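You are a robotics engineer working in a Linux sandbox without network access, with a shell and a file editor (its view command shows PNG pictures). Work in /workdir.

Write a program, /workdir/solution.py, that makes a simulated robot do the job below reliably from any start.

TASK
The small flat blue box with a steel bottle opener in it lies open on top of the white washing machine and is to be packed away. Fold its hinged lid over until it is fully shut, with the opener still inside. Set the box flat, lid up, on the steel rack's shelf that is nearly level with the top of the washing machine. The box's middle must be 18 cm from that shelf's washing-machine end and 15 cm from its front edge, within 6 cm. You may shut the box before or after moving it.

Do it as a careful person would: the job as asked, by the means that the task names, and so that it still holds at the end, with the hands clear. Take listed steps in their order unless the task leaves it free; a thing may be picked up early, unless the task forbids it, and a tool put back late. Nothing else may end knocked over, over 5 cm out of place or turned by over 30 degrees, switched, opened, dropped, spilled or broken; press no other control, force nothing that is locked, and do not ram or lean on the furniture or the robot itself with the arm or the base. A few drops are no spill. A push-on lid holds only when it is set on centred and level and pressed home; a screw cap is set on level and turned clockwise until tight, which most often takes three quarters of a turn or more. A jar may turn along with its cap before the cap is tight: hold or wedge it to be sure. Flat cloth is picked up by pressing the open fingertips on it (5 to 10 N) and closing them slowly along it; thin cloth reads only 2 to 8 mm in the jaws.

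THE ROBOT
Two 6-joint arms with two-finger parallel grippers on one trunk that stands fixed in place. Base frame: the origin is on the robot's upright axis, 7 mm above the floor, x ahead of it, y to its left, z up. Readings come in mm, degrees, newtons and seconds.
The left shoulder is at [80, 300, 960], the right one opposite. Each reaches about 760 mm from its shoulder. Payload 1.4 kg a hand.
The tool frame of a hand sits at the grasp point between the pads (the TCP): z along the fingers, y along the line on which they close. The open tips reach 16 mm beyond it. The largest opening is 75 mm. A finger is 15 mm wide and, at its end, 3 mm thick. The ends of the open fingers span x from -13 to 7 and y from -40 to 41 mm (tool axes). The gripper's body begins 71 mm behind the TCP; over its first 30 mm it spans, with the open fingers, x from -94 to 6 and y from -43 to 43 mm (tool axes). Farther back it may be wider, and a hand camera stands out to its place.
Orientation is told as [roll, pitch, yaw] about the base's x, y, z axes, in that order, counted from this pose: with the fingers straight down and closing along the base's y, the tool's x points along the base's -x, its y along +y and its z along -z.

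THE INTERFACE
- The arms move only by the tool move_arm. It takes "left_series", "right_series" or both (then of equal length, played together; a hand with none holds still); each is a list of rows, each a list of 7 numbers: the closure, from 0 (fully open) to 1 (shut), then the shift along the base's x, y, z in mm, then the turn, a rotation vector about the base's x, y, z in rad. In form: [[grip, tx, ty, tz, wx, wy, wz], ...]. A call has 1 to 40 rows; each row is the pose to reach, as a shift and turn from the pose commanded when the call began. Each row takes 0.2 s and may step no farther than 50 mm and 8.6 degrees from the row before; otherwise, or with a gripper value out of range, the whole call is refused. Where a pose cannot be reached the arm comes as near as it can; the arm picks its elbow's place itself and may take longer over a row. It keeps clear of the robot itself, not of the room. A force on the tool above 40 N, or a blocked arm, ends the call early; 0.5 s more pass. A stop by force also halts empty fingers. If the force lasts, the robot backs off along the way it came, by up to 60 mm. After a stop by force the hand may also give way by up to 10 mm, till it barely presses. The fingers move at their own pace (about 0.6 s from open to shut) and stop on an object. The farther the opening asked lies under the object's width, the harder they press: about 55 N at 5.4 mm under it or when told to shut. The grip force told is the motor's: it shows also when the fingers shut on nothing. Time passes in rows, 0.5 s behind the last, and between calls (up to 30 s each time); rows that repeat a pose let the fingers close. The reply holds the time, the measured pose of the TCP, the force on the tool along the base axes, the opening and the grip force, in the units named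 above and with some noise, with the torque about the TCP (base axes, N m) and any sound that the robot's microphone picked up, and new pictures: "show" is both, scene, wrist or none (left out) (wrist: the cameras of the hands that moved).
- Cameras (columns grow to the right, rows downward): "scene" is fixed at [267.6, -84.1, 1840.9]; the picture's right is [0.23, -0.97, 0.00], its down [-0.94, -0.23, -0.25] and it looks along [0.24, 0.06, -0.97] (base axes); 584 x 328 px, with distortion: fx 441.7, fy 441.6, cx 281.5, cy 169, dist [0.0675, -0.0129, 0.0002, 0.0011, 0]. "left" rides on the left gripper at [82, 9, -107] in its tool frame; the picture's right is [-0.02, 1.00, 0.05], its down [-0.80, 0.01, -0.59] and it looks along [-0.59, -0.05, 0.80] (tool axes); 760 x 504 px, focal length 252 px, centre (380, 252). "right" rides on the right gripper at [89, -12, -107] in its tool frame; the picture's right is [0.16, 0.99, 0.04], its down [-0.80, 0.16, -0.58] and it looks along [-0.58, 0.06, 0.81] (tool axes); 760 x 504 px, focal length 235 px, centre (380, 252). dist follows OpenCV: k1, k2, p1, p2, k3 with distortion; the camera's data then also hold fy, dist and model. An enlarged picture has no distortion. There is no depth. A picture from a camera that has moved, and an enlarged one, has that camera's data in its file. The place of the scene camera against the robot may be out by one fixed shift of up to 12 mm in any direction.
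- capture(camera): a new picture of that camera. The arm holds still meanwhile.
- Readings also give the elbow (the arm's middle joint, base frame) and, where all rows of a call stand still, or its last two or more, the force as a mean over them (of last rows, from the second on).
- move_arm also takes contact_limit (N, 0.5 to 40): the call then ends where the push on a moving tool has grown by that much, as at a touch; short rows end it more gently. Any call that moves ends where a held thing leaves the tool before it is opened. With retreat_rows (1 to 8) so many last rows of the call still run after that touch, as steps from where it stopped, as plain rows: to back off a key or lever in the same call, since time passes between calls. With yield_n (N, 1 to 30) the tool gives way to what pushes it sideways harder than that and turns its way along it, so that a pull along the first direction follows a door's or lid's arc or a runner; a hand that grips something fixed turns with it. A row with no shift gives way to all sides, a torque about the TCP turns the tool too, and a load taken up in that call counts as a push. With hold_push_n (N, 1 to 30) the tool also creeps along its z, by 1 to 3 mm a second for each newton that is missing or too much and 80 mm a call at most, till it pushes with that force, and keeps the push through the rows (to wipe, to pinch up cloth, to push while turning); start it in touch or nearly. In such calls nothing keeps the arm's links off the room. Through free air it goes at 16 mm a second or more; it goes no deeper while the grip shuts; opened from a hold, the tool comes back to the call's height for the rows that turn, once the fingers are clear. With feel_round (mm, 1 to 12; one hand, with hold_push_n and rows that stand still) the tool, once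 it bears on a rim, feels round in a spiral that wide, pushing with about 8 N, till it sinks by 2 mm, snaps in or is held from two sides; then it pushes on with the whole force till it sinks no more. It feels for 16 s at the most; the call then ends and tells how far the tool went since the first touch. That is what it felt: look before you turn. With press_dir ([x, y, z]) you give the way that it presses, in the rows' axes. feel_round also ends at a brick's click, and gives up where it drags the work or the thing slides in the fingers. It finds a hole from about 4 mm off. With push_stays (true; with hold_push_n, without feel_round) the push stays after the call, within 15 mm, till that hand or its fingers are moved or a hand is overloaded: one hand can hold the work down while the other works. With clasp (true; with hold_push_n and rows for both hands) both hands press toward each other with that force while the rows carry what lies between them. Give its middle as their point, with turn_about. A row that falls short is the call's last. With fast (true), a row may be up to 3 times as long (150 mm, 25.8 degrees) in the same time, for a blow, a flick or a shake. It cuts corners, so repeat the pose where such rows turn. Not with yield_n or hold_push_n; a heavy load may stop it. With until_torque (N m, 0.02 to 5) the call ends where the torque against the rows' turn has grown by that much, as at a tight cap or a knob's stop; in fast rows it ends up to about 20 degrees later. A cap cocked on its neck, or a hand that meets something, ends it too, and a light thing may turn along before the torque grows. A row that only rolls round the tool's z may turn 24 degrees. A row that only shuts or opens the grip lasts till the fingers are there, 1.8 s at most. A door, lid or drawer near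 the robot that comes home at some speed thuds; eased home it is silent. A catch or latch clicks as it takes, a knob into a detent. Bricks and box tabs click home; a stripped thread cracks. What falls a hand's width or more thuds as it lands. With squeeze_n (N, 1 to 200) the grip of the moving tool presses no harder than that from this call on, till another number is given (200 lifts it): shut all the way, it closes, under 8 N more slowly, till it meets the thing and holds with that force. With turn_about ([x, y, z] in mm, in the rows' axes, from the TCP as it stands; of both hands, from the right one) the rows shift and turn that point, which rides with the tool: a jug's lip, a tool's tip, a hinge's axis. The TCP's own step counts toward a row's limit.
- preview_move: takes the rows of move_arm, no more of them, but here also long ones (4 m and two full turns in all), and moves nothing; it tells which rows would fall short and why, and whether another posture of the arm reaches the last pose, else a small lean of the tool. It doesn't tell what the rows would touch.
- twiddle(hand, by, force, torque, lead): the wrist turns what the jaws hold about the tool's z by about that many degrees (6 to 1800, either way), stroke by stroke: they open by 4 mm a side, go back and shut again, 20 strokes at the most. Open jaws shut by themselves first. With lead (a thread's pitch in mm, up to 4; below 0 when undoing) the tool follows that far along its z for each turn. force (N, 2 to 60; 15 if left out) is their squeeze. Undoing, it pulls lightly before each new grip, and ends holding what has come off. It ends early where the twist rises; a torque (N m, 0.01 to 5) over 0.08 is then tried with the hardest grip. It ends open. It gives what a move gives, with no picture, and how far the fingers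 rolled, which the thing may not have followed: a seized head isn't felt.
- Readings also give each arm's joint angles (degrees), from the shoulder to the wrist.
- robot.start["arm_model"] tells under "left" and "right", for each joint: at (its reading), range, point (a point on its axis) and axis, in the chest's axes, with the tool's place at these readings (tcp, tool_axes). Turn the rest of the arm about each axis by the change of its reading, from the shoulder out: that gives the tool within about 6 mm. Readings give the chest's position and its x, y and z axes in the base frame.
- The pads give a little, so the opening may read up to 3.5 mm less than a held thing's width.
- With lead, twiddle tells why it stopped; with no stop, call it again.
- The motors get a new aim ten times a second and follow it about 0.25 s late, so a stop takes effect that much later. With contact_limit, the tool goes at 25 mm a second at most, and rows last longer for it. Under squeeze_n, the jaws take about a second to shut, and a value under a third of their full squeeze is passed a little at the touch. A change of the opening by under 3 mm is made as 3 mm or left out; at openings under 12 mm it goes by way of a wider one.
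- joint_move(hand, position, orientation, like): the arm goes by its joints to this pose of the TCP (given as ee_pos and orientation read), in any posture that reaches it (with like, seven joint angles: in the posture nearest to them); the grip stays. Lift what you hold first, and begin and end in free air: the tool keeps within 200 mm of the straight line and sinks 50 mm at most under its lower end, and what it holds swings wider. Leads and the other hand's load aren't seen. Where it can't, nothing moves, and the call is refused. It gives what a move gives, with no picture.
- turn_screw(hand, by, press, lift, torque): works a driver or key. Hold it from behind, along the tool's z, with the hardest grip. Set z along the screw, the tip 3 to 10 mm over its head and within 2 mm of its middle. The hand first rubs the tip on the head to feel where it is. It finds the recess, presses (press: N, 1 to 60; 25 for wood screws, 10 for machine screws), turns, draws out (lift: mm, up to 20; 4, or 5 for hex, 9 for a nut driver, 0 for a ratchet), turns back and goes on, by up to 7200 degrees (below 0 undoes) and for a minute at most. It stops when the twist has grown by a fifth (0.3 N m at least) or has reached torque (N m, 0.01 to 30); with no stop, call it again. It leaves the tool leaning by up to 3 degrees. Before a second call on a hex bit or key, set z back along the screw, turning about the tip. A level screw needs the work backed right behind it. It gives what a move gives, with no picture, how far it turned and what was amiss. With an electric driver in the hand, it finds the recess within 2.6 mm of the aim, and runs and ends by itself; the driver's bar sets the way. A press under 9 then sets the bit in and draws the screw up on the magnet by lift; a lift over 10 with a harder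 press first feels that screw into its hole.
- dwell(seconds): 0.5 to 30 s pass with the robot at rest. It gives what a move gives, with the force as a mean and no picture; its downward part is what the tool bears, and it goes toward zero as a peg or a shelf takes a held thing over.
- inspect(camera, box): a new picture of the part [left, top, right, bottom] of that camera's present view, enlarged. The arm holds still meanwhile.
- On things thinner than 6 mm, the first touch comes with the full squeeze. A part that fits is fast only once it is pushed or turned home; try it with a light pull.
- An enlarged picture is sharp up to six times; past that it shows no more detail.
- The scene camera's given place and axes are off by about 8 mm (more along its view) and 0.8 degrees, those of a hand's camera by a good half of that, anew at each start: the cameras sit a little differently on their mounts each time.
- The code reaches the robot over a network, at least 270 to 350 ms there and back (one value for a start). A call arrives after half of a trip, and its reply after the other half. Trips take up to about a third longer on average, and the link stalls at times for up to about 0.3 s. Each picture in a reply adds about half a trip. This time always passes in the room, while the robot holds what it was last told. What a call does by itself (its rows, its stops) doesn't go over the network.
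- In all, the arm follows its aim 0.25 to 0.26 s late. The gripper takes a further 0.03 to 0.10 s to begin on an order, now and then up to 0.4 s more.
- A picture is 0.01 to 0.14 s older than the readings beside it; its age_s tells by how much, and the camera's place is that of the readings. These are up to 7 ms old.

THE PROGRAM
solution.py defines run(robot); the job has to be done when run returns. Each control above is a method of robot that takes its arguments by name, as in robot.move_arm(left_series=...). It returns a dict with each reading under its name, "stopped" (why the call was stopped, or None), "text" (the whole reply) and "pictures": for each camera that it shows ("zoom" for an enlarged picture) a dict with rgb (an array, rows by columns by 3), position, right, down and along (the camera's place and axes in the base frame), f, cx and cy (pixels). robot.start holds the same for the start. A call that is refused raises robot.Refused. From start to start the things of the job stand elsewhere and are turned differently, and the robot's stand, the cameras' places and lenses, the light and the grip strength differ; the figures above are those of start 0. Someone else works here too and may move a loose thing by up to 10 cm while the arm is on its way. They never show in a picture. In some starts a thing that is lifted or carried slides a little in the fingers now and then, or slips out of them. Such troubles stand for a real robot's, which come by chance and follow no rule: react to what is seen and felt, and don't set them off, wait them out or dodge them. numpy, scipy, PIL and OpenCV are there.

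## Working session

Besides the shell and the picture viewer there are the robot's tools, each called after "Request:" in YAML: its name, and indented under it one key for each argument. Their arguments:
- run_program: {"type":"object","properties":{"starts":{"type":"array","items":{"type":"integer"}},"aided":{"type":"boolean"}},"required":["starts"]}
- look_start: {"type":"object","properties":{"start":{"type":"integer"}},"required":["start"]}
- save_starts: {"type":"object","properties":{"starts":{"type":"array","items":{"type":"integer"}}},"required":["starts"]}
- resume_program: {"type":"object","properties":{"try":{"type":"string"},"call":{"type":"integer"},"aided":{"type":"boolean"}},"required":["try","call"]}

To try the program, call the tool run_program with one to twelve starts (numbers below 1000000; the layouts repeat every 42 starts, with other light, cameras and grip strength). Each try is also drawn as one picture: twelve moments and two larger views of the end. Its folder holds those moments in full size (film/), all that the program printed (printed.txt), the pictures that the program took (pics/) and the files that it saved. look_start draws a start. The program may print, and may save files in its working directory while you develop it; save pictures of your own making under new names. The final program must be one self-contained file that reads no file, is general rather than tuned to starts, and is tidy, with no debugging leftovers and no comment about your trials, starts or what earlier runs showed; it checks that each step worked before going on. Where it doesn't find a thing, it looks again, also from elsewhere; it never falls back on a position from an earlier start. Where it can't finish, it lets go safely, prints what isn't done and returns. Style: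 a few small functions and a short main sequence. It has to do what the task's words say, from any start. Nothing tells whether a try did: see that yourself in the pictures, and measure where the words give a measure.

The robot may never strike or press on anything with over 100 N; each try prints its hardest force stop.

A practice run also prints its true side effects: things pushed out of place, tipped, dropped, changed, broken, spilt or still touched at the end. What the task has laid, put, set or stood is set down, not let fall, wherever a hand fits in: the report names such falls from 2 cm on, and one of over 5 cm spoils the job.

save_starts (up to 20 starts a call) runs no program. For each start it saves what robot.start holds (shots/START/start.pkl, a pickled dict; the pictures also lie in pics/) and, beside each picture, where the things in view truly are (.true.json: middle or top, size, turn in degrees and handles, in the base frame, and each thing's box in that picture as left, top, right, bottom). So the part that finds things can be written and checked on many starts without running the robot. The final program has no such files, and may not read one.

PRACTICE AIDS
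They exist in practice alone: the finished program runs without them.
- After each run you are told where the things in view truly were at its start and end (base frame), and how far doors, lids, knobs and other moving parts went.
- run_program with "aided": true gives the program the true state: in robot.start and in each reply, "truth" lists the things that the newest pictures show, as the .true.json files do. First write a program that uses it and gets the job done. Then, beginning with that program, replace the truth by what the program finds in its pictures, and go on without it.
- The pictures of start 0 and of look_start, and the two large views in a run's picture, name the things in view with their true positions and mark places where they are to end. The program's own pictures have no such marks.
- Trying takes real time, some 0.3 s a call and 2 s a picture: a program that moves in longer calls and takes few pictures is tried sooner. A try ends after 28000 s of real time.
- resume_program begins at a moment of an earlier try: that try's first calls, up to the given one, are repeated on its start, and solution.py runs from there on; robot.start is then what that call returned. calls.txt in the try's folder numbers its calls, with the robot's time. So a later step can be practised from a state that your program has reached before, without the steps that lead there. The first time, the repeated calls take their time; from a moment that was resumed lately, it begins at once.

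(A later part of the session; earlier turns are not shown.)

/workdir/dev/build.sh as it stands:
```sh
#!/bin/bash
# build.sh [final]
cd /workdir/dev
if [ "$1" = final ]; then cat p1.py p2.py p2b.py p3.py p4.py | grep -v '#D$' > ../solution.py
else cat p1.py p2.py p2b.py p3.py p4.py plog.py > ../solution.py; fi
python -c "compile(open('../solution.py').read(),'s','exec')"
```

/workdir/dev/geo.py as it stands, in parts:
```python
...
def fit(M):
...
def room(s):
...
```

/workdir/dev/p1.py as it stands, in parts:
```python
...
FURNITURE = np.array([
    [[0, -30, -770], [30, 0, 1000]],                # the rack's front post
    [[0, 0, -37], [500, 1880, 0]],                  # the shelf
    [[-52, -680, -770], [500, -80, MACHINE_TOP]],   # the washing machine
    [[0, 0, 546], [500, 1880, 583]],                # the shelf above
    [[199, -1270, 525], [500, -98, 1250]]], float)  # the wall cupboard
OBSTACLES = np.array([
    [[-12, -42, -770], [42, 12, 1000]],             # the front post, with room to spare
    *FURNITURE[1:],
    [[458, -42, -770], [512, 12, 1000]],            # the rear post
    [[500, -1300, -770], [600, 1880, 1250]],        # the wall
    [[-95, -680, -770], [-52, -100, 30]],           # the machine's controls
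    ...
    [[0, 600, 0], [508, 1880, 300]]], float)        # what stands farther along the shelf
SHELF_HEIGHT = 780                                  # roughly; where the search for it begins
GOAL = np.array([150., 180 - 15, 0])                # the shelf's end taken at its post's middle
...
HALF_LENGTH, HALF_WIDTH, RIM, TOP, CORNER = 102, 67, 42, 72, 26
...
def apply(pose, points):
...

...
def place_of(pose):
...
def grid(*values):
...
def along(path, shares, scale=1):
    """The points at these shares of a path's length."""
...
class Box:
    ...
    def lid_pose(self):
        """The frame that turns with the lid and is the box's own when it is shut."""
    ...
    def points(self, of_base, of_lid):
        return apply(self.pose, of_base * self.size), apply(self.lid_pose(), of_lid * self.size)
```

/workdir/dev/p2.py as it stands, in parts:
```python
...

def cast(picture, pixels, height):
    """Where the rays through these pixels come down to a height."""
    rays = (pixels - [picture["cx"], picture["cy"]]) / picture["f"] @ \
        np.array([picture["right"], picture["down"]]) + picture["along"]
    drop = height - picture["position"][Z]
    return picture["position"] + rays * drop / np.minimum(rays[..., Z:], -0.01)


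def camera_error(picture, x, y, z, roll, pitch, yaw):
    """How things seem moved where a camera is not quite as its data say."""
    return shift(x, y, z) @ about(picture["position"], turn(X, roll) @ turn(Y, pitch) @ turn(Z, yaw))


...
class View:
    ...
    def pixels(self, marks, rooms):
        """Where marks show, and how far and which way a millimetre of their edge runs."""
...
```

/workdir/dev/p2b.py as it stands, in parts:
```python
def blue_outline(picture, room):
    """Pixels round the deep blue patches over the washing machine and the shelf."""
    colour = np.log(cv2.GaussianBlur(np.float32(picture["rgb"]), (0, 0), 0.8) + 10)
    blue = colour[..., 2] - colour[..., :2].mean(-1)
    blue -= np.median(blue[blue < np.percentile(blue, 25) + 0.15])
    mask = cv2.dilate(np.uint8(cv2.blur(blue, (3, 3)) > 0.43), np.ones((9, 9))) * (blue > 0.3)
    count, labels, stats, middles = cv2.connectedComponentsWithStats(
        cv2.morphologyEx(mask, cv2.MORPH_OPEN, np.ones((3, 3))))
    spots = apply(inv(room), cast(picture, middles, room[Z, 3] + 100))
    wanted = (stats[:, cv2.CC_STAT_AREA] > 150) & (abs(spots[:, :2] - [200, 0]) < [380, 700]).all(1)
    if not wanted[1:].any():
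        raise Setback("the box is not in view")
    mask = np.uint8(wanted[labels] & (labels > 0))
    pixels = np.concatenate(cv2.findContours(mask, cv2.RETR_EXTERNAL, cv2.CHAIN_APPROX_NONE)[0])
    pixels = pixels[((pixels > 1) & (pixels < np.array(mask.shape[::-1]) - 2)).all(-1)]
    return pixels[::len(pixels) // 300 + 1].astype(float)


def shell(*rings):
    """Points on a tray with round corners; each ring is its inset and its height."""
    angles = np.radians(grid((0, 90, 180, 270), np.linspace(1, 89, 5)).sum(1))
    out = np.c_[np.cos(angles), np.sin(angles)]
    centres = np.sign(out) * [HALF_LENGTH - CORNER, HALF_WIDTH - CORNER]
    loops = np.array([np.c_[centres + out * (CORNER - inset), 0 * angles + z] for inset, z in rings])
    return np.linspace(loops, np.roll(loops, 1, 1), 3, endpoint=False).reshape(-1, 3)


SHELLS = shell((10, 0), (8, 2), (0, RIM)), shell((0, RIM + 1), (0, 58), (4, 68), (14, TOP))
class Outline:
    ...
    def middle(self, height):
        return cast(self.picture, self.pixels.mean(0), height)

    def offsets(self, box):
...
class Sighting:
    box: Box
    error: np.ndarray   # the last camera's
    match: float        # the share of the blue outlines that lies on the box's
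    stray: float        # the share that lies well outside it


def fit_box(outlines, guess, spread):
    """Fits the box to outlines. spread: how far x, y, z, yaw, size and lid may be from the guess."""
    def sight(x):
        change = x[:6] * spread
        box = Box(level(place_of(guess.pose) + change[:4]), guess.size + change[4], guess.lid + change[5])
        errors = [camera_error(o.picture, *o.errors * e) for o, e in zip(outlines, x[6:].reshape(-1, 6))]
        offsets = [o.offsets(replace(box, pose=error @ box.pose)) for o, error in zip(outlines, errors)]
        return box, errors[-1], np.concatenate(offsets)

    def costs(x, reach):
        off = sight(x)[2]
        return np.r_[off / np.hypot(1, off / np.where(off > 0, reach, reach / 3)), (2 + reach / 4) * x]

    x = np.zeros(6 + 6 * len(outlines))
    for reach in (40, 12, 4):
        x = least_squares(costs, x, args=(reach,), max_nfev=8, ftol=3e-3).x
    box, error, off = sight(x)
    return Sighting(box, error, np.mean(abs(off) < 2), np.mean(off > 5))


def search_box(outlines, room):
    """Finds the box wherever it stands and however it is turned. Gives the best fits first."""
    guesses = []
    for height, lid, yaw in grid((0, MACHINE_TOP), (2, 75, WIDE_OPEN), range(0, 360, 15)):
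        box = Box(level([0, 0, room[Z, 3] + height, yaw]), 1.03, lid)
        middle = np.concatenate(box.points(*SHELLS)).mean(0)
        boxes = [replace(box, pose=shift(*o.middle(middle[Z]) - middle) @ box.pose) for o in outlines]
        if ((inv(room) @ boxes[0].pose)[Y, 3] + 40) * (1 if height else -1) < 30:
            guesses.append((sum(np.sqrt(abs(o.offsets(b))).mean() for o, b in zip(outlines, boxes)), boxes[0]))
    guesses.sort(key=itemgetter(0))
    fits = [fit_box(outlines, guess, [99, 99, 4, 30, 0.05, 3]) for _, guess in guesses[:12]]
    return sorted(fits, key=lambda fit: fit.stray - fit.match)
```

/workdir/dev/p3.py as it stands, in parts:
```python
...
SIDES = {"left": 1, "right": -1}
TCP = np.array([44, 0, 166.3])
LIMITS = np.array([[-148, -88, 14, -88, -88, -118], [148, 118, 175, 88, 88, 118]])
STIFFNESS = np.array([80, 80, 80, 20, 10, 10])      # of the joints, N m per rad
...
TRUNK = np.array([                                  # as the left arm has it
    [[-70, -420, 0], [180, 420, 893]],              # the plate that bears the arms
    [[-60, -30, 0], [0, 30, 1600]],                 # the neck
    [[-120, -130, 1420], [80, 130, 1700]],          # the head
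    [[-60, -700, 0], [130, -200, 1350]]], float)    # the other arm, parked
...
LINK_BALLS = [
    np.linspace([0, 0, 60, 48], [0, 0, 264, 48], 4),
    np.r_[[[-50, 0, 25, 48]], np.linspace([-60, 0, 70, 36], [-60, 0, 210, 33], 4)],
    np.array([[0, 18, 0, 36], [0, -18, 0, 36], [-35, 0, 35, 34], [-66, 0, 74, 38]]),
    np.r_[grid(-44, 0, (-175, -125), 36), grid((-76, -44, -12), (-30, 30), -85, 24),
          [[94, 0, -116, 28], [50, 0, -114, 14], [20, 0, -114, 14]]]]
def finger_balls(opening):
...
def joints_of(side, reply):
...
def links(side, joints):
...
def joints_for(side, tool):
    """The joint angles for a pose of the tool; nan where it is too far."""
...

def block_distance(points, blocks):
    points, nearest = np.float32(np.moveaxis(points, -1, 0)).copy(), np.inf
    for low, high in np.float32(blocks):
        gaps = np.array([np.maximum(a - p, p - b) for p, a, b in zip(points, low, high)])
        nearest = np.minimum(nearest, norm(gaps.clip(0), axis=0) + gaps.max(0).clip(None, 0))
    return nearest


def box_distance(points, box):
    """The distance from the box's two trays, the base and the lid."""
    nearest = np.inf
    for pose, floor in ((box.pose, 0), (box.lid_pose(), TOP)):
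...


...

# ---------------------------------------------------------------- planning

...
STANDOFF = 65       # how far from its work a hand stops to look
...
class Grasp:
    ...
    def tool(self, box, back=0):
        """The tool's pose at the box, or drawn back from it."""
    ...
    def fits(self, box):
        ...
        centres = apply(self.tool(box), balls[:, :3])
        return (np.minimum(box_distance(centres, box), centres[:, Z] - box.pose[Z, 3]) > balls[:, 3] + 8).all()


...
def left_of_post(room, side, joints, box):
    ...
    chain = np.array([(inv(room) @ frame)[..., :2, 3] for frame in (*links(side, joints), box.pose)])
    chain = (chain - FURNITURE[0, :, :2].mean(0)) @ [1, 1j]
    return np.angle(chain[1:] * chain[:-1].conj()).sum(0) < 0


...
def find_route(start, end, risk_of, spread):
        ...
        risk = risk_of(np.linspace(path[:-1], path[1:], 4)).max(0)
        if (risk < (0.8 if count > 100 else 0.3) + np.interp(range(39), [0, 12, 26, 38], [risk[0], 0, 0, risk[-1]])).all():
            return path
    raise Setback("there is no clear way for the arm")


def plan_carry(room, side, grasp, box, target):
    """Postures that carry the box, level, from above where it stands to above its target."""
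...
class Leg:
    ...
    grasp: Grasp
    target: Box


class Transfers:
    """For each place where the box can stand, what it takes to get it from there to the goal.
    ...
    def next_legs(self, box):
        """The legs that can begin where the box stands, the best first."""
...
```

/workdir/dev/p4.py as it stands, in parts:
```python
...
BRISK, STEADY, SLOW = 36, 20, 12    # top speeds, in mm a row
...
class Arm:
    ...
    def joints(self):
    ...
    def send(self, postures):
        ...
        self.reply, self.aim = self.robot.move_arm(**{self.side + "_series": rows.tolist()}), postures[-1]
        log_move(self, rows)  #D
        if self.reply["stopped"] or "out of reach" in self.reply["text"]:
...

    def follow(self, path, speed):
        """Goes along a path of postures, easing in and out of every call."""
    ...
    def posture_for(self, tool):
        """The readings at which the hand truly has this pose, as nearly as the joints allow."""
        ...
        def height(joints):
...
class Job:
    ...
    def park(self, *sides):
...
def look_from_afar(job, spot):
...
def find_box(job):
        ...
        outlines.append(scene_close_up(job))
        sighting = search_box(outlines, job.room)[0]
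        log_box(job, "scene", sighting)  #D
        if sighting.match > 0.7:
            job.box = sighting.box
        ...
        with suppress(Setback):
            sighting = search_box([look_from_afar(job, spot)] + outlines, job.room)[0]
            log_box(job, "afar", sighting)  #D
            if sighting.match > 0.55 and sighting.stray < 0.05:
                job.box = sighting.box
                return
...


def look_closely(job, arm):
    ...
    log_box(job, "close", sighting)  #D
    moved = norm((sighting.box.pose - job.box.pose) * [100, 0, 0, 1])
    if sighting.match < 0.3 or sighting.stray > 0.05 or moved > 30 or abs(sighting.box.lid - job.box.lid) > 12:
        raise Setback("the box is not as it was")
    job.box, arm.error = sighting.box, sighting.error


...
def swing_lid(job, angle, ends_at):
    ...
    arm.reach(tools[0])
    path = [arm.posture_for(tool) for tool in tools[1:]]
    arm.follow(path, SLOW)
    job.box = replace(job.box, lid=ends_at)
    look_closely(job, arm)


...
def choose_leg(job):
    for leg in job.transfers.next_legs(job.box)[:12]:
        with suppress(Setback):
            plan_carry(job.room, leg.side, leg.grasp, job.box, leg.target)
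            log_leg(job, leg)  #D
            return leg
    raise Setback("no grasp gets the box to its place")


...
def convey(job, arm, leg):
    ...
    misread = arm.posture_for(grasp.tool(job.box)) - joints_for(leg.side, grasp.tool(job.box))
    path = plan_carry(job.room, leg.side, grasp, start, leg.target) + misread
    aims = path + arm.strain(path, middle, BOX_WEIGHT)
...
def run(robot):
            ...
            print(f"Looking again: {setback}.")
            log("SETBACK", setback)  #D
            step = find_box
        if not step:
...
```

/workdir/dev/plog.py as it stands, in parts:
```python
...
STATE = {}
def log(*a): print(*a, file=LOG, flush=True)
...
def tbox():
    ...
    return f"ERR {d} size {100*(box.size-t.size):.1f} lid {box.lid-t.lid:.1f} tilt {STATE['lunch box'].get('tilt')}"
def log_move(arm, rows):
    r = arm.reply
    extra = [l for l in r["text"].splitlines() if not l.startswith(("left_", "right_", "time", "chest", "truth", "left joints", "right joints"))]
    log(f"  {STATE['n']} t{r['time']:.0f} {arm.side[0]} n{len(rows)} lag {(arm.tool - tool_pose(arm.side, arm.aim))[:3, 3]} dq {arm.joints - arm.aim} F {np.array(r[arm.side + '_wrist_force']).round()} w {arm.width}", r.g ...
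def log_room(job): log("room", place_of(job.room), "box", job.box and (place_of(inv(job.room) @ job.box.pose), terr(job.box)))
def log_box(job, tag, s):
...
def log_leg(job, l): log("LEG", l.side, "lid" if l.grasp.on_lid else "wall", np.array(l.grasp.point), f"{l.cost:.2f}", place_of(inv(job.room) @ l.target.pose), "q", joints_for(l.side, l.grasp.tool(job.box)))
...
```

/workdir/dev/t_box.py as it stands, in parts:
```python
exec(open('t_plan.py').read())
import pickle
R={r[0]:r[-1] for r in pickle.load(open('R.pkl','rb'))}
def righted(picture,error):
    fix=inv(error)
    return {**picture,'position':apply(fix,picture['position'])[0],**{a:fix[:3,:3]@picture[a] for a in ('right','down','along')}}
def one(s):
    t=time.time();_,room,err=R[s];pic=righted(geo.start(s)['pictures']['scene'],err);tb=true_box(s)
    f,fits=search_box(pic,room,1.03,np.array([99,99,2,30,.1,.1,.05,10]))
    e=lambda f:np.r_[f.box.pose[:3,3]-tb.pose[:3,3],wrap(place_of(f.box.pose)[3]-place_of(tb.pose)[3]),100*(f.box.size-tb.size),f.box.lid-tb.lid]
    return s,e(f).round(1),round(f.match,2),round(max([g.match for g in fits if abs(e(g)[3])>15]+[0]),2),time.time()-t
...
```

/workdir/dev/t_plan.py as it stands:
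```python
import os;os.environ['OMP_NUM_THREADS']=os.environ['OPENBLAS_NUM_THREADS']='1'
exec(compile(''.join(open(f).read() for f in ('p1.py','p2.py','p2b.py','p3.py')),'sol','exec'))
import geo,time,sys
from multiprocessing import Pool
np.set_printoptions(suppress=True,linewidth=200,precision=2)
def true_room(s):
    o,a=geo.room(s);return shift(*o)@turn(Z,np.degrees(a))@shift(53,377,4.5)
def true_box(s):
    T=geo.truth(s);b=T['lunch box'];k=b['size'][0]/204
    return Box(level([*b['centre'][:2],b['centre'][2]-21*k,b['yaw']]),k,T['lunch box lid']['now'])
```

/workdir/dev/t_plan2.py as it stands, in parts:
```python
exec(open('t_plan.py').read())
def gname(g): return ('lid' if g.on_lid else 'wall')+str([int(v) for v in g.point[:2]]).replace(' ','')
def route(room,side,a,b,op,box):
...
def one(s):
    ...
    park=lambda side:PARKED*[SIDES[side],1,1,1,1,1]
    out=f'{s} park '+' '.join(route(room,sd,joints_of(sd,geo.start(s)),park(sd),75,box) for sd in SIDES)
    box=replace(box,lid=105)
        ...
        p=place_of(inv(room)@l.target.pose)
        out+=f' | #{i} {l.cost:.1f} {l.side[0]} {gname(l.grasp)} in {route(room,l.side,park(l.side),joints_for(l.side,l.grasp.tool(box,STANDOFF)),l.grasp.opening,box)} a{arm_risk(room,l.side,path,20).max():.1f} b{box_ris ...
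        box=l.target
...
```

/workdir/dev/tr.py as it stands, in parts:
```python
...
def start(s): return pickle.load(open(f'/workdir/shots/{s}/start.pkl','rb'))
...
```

```bash
cd /workdir/dev; python - <<'EOF'
s=open('p2b.py').read()
s=s.replace('''    loops = np.array([np.c_[centres + out * (CORNER - inset), 0 * angles + z] for inset, z in rings])
    return np.linspace(loops, np.roll(loops, 1, 1), 3, endpoint=False).reshape(-1, 3)
''','''    loops = [np.c_[centres + out * (CORNER - inset), 0 * angles + z] for inset, z in rings]
    return np.concatenate([along(np.r_[loop, loop[:1]], np.arange(64) / 64) for loop in loops])
''')
s=s.replace('''    spots = apply(inv(room), cast(picture, middles, room[Z, 3] + 100))
    wanted = (stats[:, cv2.CC_STAT_AREA] > 150) & (abs(spots[:, :2] - [200, 0]) < [380, 700]).all(1)
''','''    spots = apply(inv(room), picture["position"] + rays(picture, middles) * np.arange(150, 1500, 20)[:, None, None])
    wanted = (stats[:, cv2.CC_STAT_AREA] > 150) & (abs(spots - [220, -50, 130]) < [300, 600, 130]).all(-1).any(0)
''')
s=s.replace('''        return cast(self.picture, self.pixels.mean(0), height)
''','''        """Where the ray through the outline's middle comes down to a height."""
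        eye, ray = self.picture["position"], rays(self.picture, self.pixels.mean(0))
        return eye + ray * (height - eye[Z]) / min(ray[Z], -0.01)
''')
open('p2b.py','w').write(s)
s=open('p2.py').read()
i=s.index('def cast(');j=s.index('def camera_error')
s=s[:i]+'''def rays(picture, pixels):
    sideways = (pixels - [picture["cx"], picture["cy"]]) / picture["f"]
    return sideways @ np.array([picture["right"], picture["down"]]) + picture["along"]


'''+s[j:]
open('p2.py','w').write(s)

s=open('p3.py').read()
s=s.replace("[-148, -88, 14, -88, -88, -118]","[-148, -88, 24, -88, -88, -118]")
i=s.index('def box_distance(');j=s.index('# ---------------------------------------------------------------- planning')
s=s[:i]+'''def box_distance(points, box, hollow=False):
    """The distance from the box's two trays, the base and the lid; below 0 inside them."""
    nearest = np.inf
    for pose, floor in ((box.pose, 0), (box.lid_pose(), TOP)):
        x, y, z = np.moveaxis(apply(inv(pose), points) / box.size, -1, 0)
        out = corner_distance(abs(x) - HALF_LENGTH + CORNER, abs(y) - HALF_WIDTH + CORNER) - CORNER
        beyond = abs(z - (floor + RIM) / 2) - abs(floor - RIM) / 2
        walls = np.minimum(np.hypot(out, beyond.clip(0)), np.hypot(out.clip(0), z - floor))
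        nearest = np.minimum(nearest, walls if hollow else corner_distance(out, beyond))
    return nearest * box.size


def nearness(gap):
    """1 at a touch, 0.3 at 10 mm and 0.03 at 45 mm."""
    return (1 + gap.clip(0) / 20) ** -3 - gap.clip(None, 0) / 7


def arm_risk(room, side, joints, opening, box=None):
    """How near postures come to touching anything, to a joint's stop, or to having the wrist right
    above the shoulder, where the arm could spin round. From 1 on they won't do."""
    margin = np.minimum(joints - LIMITS[0], LIMITS[1] - joints) * [2, 2, 1, 2, 2, 2]
    risk, valid = np.full(joints.shape[:-1], 99.), (margin > -10).all(-1)
    frames = links(side, joints[valid])
    balls = LINK_BALLS + [finger_balls(opening)]
    centres = np.concatenate([apply(frames[min(i, 3)], b[:, :3]) for i, b in enumerate(balls)], -2)
    gap = np.minimum(block_distance(apply(inv(room), centres), OBSTACLES),
                     block_distance(centres * [1, SIDES[side], 1], TRUNK))
    own = block_distance(apply(inv(frames[0]), centres[:, 11:]), [[[-50, -50, -70], [50, 50, 264]]])
    gap[:, 11:] = np.minimum(gap[:, 11:], own)
    if box:
        gap = np.minimum(gap, box_distance(centres, box))
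    ahead = 20 + np.sin(np.radians(joints[valid][:, 1:4].cumsum(1) - [0, 14, 0])) @ [264, 252, 74]
    gaps = np.c_[gap - np.concatenate(balls)[:, 3], margin[valid], ahead - 60]
    risk[valid] = norm(nearness(gaps), axis=-1)
    return risk


def box_risk(room, box):
    """How near a box, or each of an array of them, comes to touching the furniture or the robot."""
    points = np.concatenate(box.points(*(shell[::5] for shell in SHELLS)), -2)
    gap = np.minimum(block_distance(apply(inv(room), points), OBSTACLES), block_distance(points, TRUNK))
    post = box_distance(apply(room, grid(*POST, range(0, 400, 25))), box) - 21
    return nearness(np.minimum(gap.min(-1) - 8, post.min(-1) - 25))


'''+s[j:]
s=s.replace('''def block_distance(points, blocks):
    points, nearest = np.float32(np.moveaxis(points, -1, 0)).copy(), np.inf
    for low, high in np.float32(blocks):
        gaps = np.array([np.maximum(a - p, p - b) for p, a, b in zip(points, low, high)])
        nearest = np.minimum(nearest, norm(gaps.clip(0), axis=0) + gaps.max(0).clip(None, 0))
    return nearest
''','''def corner_distance(*gaps):
    """The distance from a solid, given the distances from its faces."""
    gaps = np.array(gaps)
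    return norm(gaps.clip(0), axis=0) + gaps.max(0).clip(None, 0)


def block_distance(points, blocks):
    points = np.float32(np.moveaxis(points, -1, 0)).copy()
    return np.min([corner_distance(*(np.maximum(a - p, p - b) for p, a, b in zip(points, *block)))
                   for block in np.float32(blocks)], 0)
''')
s=s.replace("(chain - FURNITURE[0, :, :2].mean(0))","(chain - POST)")
s=s.replace('''        if (risk < (0.8 if count > 100 else 0.3) + np.interp(range(39), [0, 12, 26, 38], [risk[0], 0, 0, risk[-1]])).all():
''','''        at_the_ends = np.maximum(np.minimum.accumulate(risk), np.minimum.accumulate(risk[::-1])[::-1])
        if (risk < np.maximum(0.2 + count / 1000, at_the_ends + 0.1)).all():
''')
open('p3.py','w').write(s)
s=open('p1.py').read()
s=s.replace('''SHELF_HEIGHT = 780 ''','''POST = FURNITURE[0, :, :2].mean(0)
SHELF_HEIGHT = 780 ''')
open('p1.py','w').write(s)
EOF
grep -n "cast(" p*.py; time python t_plan2.py
```

```text
p1.py:69:    pose = np.tile(np.eye(4), np.broadcast(x, y, z).shape + (1, 1))
p2_old.py:13:def cast(picture, pixels, height):
p2_old.py:30:               and norm(cast(picture, middles[i], 900)[:2] - [450, 0]) < 750]
p2_old.py:101:        box.pose = shift(*cast(picture, pixels.mean(0), middle[Z]) - middle) @ box.pose
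p2_old.py:168:    spot = cast(picture, blue_outline(picture).mean(0), SHELF_HEIGHT + MACHINE_TOP + 60)
0 park 0.1 0.1 | #0 2.5 r lid[-70,-35] in 0.1 a0.1 b0.1 x-162 z129 [150,165,0,45] shut 0.1 (6s)
1 park 0.1 0.1 NO CARRY (2s)
2 park 0.1 0.1 | #1 5.0 r lid[77,-15] in 0.1 a0.1 b0.1 x120 z134 [120,-195,70,135] NO CARRY (27s)
3 park 0.1 0.1 | #1 4.0 r lid[70,-35] in 0.1 a0.0 b0.1 x30 z124 [30,-195,70,150] | #0 2.5 l lid[77,-15] in 0.1 a0.1 b0.1 x-195 z144 [150,165,0,135] shut 0.2 (8s)
4 park 0.1 0.1 NO CARRY (2s)
5 park 0.1 0.1 NO CARRY (2s)
6 park 0.1 0.1 | #0 7.6 r lid[77,-15] in 0.1 a0.1 b0.1 x62 z125 [75,-240,70,135] | #0 5.9 l lid[70,-35] in 0.2 a0.1 b0.1 x28 z126 [30,-195,70,90] | #0 4.2 l lid[-50,-42] in 0.2 a0.2 b0.1 x30 z117 [165,-240,70,60] | #0 2.4 l lid[70,-35] in 0.2 a0.2 b0.2 x150 z120 [150,165,0,105] shut 0.3 (8s)
7 park 0.1 0.1 | #0 2.8 r lid[-77,-15] in 0.1 a0.1 b0.1 x-180 z133 [150,150,0,45] shut 0.2 (3s)
8 park 0.1 0.1 | #0 4.2 r lid[50,-42] in 0.2 a0.1 b0.1 x27 z114 [30,-240,70,90] | #2 2.6 l lid[70,-35] in 0.1 a0.3 b0.2 x-155 z117 [150,165,0,135] shut 0.1 (14s)
9 park 0.1 0.1 NO CARRY (2s)
10 park 0.1 0.1 NO CARRY (2s)
11 park 0.1 0.1 | #2 4.1 r lid[70,-35] in 0.1 a0.0 b0.1 x75 z132 [75,-240,70,135] | #0 2.5 l lid[77,-15] in 0.1 a0.1 b0.1 x-154 z136 [150,165,0,135] shut 0.2 (14s)
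12 park 0.1 0.1 NO CARRY (2s)
13 park 0.1 0.2 | #0 2.3 r lid[70,-35] in 0.1 a0.1 b0.1 x86 z125 [150,165,0,-120] shut 0.7 (3s)
14 park 0.4 2.6 | #0 5.2 l lid[70,-35] in 0.1 a0.0 b0.1 x30 z129 [30,-240,70,90] | #0 3.6 r lid[-70,-35] in 0.1 a0.0 b0.1 x30 z128 [300,-150,70,90] | #0 1.9 l lid[70,-35] in 0.1 a0.2 b0.1 x150 z117 [150,165,0,120] shut 0.2 (6s)
15 park 0.1 0.1 NO CARRY (2s)
16 park 0.2 0.1 NO CARRY (2s)
17 park 0.1 0.2 | #1 4.0 r lid[70,-35] in 0.1 a0.1 b0.1 x-244 z165 [70,295,0,-180] | #0 1.6 l lid[70,-35] in 0.1 a0.0 b0.1 x70 z59 [150,165,0,135] shut 0.1 (9s)
18 park 0.1 0.1 | #0 2.6 l lid[70,-35] in 0.1 a0.2 b0.1 x-152 z116 [150,165,0,120] shut 0.1 (4s)
19 park 0.1 0.1 | #0 2.6 l lid[70,-35] in 0.1 a0.1 b0.1 x-166 z121 [150,165,0,120] shut 0.2 (3s)
20 park 0.1 0.1 NO CARRY (3s)
21 park 0.1 0.1 NO CARRY (2s)
22 park 0.1 0.1 NO CARRY (2s)
23 park 0.1 0.1 | #0 4.1 r lid[-70,-35] in 0.1 a0.1 b0.1 x85 z119 [120,-240,70,60] | #0 2.5 r lid[-77,-15] in 0.1 a0.1 b0.1 x-161 z136 [150,165,0,45] shut 0.1 (5s)
24 park 0.1 0.2 | #2 2.6 r lid[-70,-35] in 0.1 a0.1 b0.2 x-167 z141 [150,165,0,60] shut 0.1 (11s)
25 park 0.1 0.1 | #5 4.1 r lid[70,-35] in 0.1 a0.0 b0.1 x49 z121 [120,-195,70,135] | #0 2.5 l lid[70,-35] in 0.1 a0.2 b0.1 x-170 z164 [150,165,0,120] shut 0.1 (23s)
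26 park 0.1 0.1 | #0 2.5 l lid[70,-35] in 0.1 a0.1 b0.1 x-173 z132 [150,165,0,135] shut 0.2 (3s)
27 park 0.1 0.1 | #0 2.5 l lid[70,-35] in 0.1 a0.1 b0.1 x-153 z123 [150,165,0,135] shut 0.1 (3s)
28 park 0.1 0.1 | #0 2.5 l lid[-70,-35] in 0.1 a0.1 b0.1 x-178 z125 [150,165,0,45] shut 0.1 (4s)
29 park 0.1 0.1 NO CARRY (2s)
30 park 0.1 0.2 | #0 2.5 r lid[-70,-35] in 0.1 a0.2 b0.2 x-137 z132 [150,165,0,45] shut 0.1 (6s)
31 park 0.1 0.1 NO CARRY (2s)
32 park 0.1 0.9 | #0 2.3 r lid[70,-35] in 0.1 a0.1 b0.1 x141 z126 [150,165,0,-120] shut 0.4 (3s)
33 park 0.1 0.4 | #1 2.5 r lid[-70,-35] in 0.1 a0.1 b0.1 x-155 z149 [150,165,0,45] shut 0.1 (8s)
34 park 0.1 0.2 | #0 1.7 l lid[-70,-35] in 0.1 a0.0 b0.1 x150 z120 [150,165,0,-30] shut 0.2 (3s)
35 park 0.1 0.1 | #0 2.7 l lid[77,-15] in 0.1 a0.2 b0.1 x-167 z133 [150,165,0,135] shut 0.2 (4s)
36 park 0.1 0.8 | #5 3.8 l lid[70,-35] in 0.1 a0.0 b0.1 x132 z124 [165,-150,70,150] | #0 2.2 r lid[70,-35] in 0.1 a0.1 b0.1 x150 z122 [150,165,0,-120] shut 0.6 (17s)
37 park 0.1 0.1 | #0 2.6 r lid[-70,-35] in 0.1 a0.2 b0.1 x-134 z156 [150,165,0,60] shut 0.1 (6s)
38 park 0.1 0.1 NO CARRY (3s)
39 park 0.1 0.1 NO CARRY (28s)
40 park 0.1 0.1 | #0 3.7 r lid[-70,-35] in 0.2 a0.1 b0.1 x113 z115 [210,-150,70,75] | #0 1.9 l lid[70,-35] in 0.2 a0.2 b0.1 x150 z115 [150,165,0,105] shut 0.1 (4s)
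41 park 0.5 0.1 | #0 4.5 l lid[-50,-42] in 0.2 a0.2 b0.1 x55 z122 [210,-240,70,75] | #0 2.7 l lid[77,-15] in 0.1 a0.3 b0.1 x165 z122 [165,165,0,120] shut 0.3 (6s)
real	2m21.261s
user	4m5.614s
sys	0m18.394s
```

```bash
cd /workdir/dev; python - <<'EOF'
s=open('p3.py').read()
s=s.replace('''        return (np.minimum(box_distance(centres, box), centres[:, Z] - box.pose[Z, 3]) > balls[:, 3] + 8).all()
''','''        gaps = np.minimum(box_distance(centres, box, hollow=True), centres[:, Z] - box.pose[Z, 3])
        return (gaps > balls[:, 3] + 8).all()
''')
open('p3.py','w').write(s)
s=open('t_plan2.py').read()
s=s.replace("""out=f'{s} park '+' '.join(route(room,sd,joints_of(sd,geo.start(s)),park(sd),75,box) for sd in SIDES)""","out=f'{s}'")
s=s.replace(""" in {route(room,l.side,park(l.side),joints_for(l.side,l.grasp.tool(box,STANDOFF)),l.grasp.opening,box)}""","").replace(" z{P[:,2].max():.0f}","").replace("+str([int(v) for v in g.point[:2]]).replace(' ','')","")
open('t_plan2.py','w').write(s)
EOF
time python t_plan2.py
```

```text
0 | #0 2.5 r lid a0.1 b0.1 x-162 [150,165,0,45] shut 0.1 (5s)
1 | #0 3.3 l wall a0.2 b0.1 x101 [120,-195,70,-60] | #0 1.8 l lid a0.1 b0.1 x120 [150,165,0,0] shut 0.2 (3s)
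2 | #0 3.3 r wall a0.1 b0.1 x158 [165,-150,70,-45] | #0 1.7 l lid a0.1 b0.1 x150 [150,165,0,30] shut 0.1 (3s)
3 | #1 4.0 r lid a0.0 b0.1 x30 [30,-195,70,150] | #0 2.5 l lid a0.1 b0.1 x-195 [150,165,0,135] shut 0.2 (7s)
4 | #0 3.7 r wall a0.1 b0.1 x12 [30,-195,70,-75] | #0 2.3 l wall a0.1 b0.1 x-236 [150,165,0,-15] shut 0.2 (3s)
5 | #0 3.1 r wall a0.1 b0.1 x99 [255,-150,70,-30] | #0 1.7 l lid a0.1 b0.1 x150 [150,165,0,45] shut 0.1 (3s)
6 | #0 3.5 l wall a0.1 b0.1 x68 [120,-150,70,-150] | #0 2.1 l wall a0.3 b0.1 x120 [150,165,0,-135] shut 0.5 (3s)
7 | #0 2.8 r lid a0.1 b0.1 x-179 [150,150,0,45] shut 0.2 (3s)
8 | #0 4.2 r lid a0.1 b0.1 x27 [30,-240,70,90] | #4 4.0 l lid a0.0 b0.1 x19 [30,-240,70,105] | #3 3.2 l lid a0.7 b0.2 x-152 [150,165,0,135] shut 0.1 (28s)
9 | #1 3.2 r wall a0.1 b0.1 x47 [165,-150,70,-45] | #0 1.8 l lid a0.1 b0.1 x150 [150,165,0,30] shut 0.1 (7s)
10 | #0 3.4 r wall a0.1 b0.1 x179 [210,-150,70,-30] | #0 1.9 l lid a0.2 b0.1 x150 [150,165,0,45] shut 0.1 (3s)
11 | #0 3.2 r lid a0.2 b0.1 x96 [205,115,0,-150] | #0 1.5 l wall a0.1 b0.1 x145 [150,165,0,150] shut 0.2 (3s)
12 | #0 4.2 l wall a0.4 b0.1 x92 [120,-195,70,-165] | #0 2.3 l wall a0.5 b0.1 x120 [150,165,0,-135] shut 0.3 (3s)
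13 | #0 2.3 r lid a0.1 b0.1 x86 [150,165,0,-120] shut 0.7 (3s)
14 | #0 3.3 r lid a0.1 b0.1 x160 [160,115,0,-135] | #0 1.5 l wall a0.1 b0.1 x150 [150,165,0,-30] shut 0.2 (3s)
15 | #0 3.1 r wall a0.0 b0.1 x117 [120,-195,70,-60] | #0 1.8 l lid a0.1 b0.1 x120 [150,165,0,45] shut 0.1 (3s)
16 | #0 3.6 l wall a0.4 b0.1 x94 [165,-195,70,-45] | #0 1.9 l lid a0.2 b0.1 x150 [150,165,0,-15] shut 0.2 (3s)
17 | #0 3.1 r lid a0.1 b0.1 x145 [205,115,0,-150] | #0 1.5 l wall a0.1 b0.1 x150 [150,165,0,150] shut 0.2 (3s)
18 | #0 2.6 l lid a0.2 b0.1 x-153 [150,165,0,120] shut 0.1 (3s)
19 | #0 2.6 l lid a0.1 b0.1 x-168 [150,165,0,120] shut 0.2 (3s)
20 | #1 3.0 r wall a0.1 b0.1 x50 [255,-150,70,-30] | #0 1.7 l lid a0.1 b0.1 x150 [150,165,0,45] shut 0.1 (6s)
21 | #0 3.4 r wall a0.1 b0.1 x169 [210,-150,70,-30] | #0 2.0 l lid a0.4 b0.1 x150 [150,165,0,0] shut 0.2 (3s)
22 | #0 2.4 l wall a0.1 b0.1 x-210 [150,165,0,-15] shut 0.3 (5s)
23 | #0 4.1 r lid a0.1 b0.1 x85 [120,-240,70,60] | #0 2.5 r lid a0.1 b0.1 x-158 [150,165,0,45] shut 0.1 (3s)
24 | #0 2.3 r wall a0.1 b0.2 x-181 [150,165,0,-15] shut 0.2 (5s)
25 | #2 3.1 r lid a0.1 b0.1 x49 [205,70,0,-165] | #0 1.4 l wall a0.0 b0.1 x150 [150,165,0,135] shut 0.1 (10s)
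26 | #0 2.5 l lid a0.1 b0.1 x-196 [150,165,0,135] shut 0.2 (3s)
27 | #0 2.5 l lid a0.1 b0.1 x-162 [150,165,0,135] shut 0.1 (3s)
28 | #0 2.5 l lid a0.1 b0.1 x-207 [150,165,0,45] shut 0.1 (3s)
29 | #0 2.3 l wall a0.1 b0.1 x-224 [150,165,0,-15] shut 0.2 (5s)
30 | #0 2.5 r wall a0.1 b0.1 x-167 [150,165,0,-15] shut 0.2 (3s)
31 | #0 3.1 r wall a0.1 b0.2 x140 [210,-150,70,-45] | #0 1.7 l lid a0.1 b0.1 x150 [150,165,0,45] shut 0.1 (3s)
32 | #0 2.3 r lid a0.1 b0.1 x141 [150,165,0,-120] shut 0.4 (3s)
33 | #2 2.5 r lid a0.1 b0.1 x-156 [150,165,0,45] shut 0.1 (10s)
34 | #0 1.7 l lid a0.0 b0.1 x150 [150,165,0,-30] shut 0.2 (3s)
35 | #0 2.7 l lid a0.2 b0.1 x-166 [150,165,0,135] shut 0.2 (2s)
36 | #1 3.1 r lid a0.1 b0.1 x132 [165,-150,70,120] | #0 1.5 l wall a0.1 b0.1 x150 [150,165,0,135] shut 0.2 (6s)
37 | #0 2.6 r lid a0.2 b0.1 x-123 [150,165,0,60] shut 0.1 (4s)
38 | #0 3.5 l wall a0.2 b0.1 x72 [120,-150,70,-45] | #0 2.0 l lid a0.3 b0.1 x120 [150,165,0,0] shut 0.2 (3s)
39 | #0 2.6 l lid a0.1 b0.1 x-140 [150,165,0,105] shut 0.1 (7s)
40 | #0 3.7 r lid a0.1 b0.1 x113 [210,-150,70,75] | #0 1.9 l lid a0.2 b0.1 x150 [150,165,0,105] shut 0.1 (4s)
41 | #0 4.1 l lid a0.1 b0.1 x55 [165,-150,70,105] | #0 2.3 l wall a0.5 b0.1 x150 [150,165,0,120] shut 0.4 (4s)
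real	1m38.655s
user	2m59.861s
sys	0m11.549s
```

```bash
cd /workdir/dev; python - <<'EOF'
s=open('p4.py').read()
s=s.replace('''    path = [arm.posture_for(tool) for tool in tools[1:]]
    arm.follow(path, SLOW)
''','''    path = [arm.posture_for(tool) for tool in tools]
    arm.follow(path[1:], SLOW)
    arm.follow(path[-2::-1], STEADY)
''')
s=s.replace('''    for leg in job.transfers.next_legs(job.box)[:12]:
        with suppress(Setback):
            plan_carry(job.room, leg.side, leg.grasp, job.box, leg.target)
            log_leg(job, leg)  #D
            return leg
''','''    """The best leg for which there is a clear path."""
    for leg in job.transfers.next_legs(job.box)[:12]:
        with suppress(Setback):
            leg.path = plan_carry(job.room, leg.side, leg.grasp, job.box, leg.target)
            log_leg(job, leg)  #D
            return leg
''')
s=s.replace("path = plan_carry(job.room, leg.side, grasp, start, leg.target) + misread","path = leg.path + misread")
s=s.replace('''            sighting = search_box([look_from_afar(job, spot)] + outlines, job.room)[0]
            log_box(job, "afar", sighting)  #D
            if sighting.match > 0.55 and sighting.stray < 0.05:
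''','''            sighting, lead = search_box([look_from_afar(job, spot)] + outlines, job.room)
            log_box(job, f"afar lead {lead:.2f}", sighting)  #D
            if sighting.match > 0.4 and sighting.stray < 0.05 and lead > 0.1:
''')
s=s.replace('''        sighting = search_box(outlines, job.room)[0]
        log_box(job, "scene", sighting)  #D
''','''        sighting, lead = search_box(outlines, job.room)
        log_box(job, f"scene lead {lead:.2f}", sighting)  #D
''')
s=s.replace('''            log("SETBACK", setback)  #D
''','''            if log_setback(setback): return  #D
''')
s=s.replace("log_move(self, rows)","log_move(self, postures)")
open('p4.py','w').write(s)
s=open('p2b.py').read()
s=s.replace("np.mean(off > 5)","np.mean(off > 9)")
s=s.replace('''    return sorted(fits, key=lambda fit: fit.stray - fit.match)
''','''    best = max(fits, key=attrgetter("score"))
    return best, best.score - max([fit.score for fit in fits if not fit.box.is_like(best.box)], default=0)
''').replace("Gives the best fits first.","\n    Gives the best sighting and its lead over all that are unlike it.").replace("turned. \n","turned.\n")
s=s.replace('''    stray: float        # the share that lies well outside it
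''','''    stray: float        # the share that lies well outside it

    @property
    def score(self):
        return self.match - self.stray
''')
open('p2b.py','w').write(s)
s=open('p1.py').read()
s=s.replace('''self.lid_pose(), of_lid * self.size)
''','''self.lid_pose(), of_lid * self.size)

    def is_like(self, other):
        return norm((self.pose - other.pose) * [100, 0, 0, 1]) < 30 and abs(self.lid - other.lid) < 12
''')
open('p1.py','w').write(s)
s=open('p4.py').read()
s=s.replace('''    moved = norm((sighting.box.pose - job.box.pose) * [100, 0, 0, 1])
    if sighting.match < 0.3 or sighting.stray > 0.05 or moved > 30 or abs(sighting.box.lid - job.box.lid) > 12:
''','''    if sighting.match < 0.3 or sighting.stray > 0.05 or not sighting.box.is_like(job.box):
''')
open('p4.py','w').write(s)
s=open('p3.py').read()
s=s.replace('''    target: Box

''','''    target: Box
    path: np.ndarray = None

''')
open('p3.py','w').write(s)
s=open('plog.py').read()
s=s.replace('''def log_move(arm, rows):
    r = arm.reply
''','''import pickle
DUMP = open("dump.pkl", "wb")
def log_setback(s):
    log("SETBACK", str(s)[:120]); STATE["sb"] = STATE.get("sb", 0) + 1
    return STATE["sb"] >= 4
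def log_move(arm, rows):
    r = arm.reply
    pickle.dump((STATE["n"], arm.side, rows, arm.joints, arm.opening, tbox() and vars(tbox())), DUMP); DUMP.flush()
''').replace('"right joints"))','"right joints", "stop", "heard"))').replace('r["stopped"] or ""','(r["stopped"] or "")[:110]')
open('plog.py','w').write(s)
EOF
cat > rep.py <<'EOF'
# rep.py RUNPREFIX [-v starts] : compact summary
import sys,glob,re,pickle
from t_plan import *
def load(d):
    f=open(d+'/dump.pkl','rb');L=[]
    while True:
        try:L.append(pickle.load(f))
        except EOFError:return L
if __name__=='__main__':
  for d in sorted(glob.glob(f'/workdir/runs/{sys.argv[1]}_*'),key=lambda d:int(d.split('start')[1])):
    s=int(d.split('start')[1]);T=open(d+'/log.txt').read().splitlines();L=load(d)
    room=np.array(re.search(r'\[(.*?)\]',T[0])[1].split(),float)
    b=L[-1][5] if L else None
    print(s,'roomerr',(room-place_of(true_room(s))).round(1),'end',b and place_of(inv(true_room(s))@b['pose']).round(),b and b['lid'],'legs',[l.split()[1][0]+l.split()[2] for l in T if l.startswith('LEG')],'min match',min([float(m) for l in T if 'close' in l for m in re.findall(r'match (\S+)',l)],default=0))
EOF
./build.sh
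```

```text
(no output)
```

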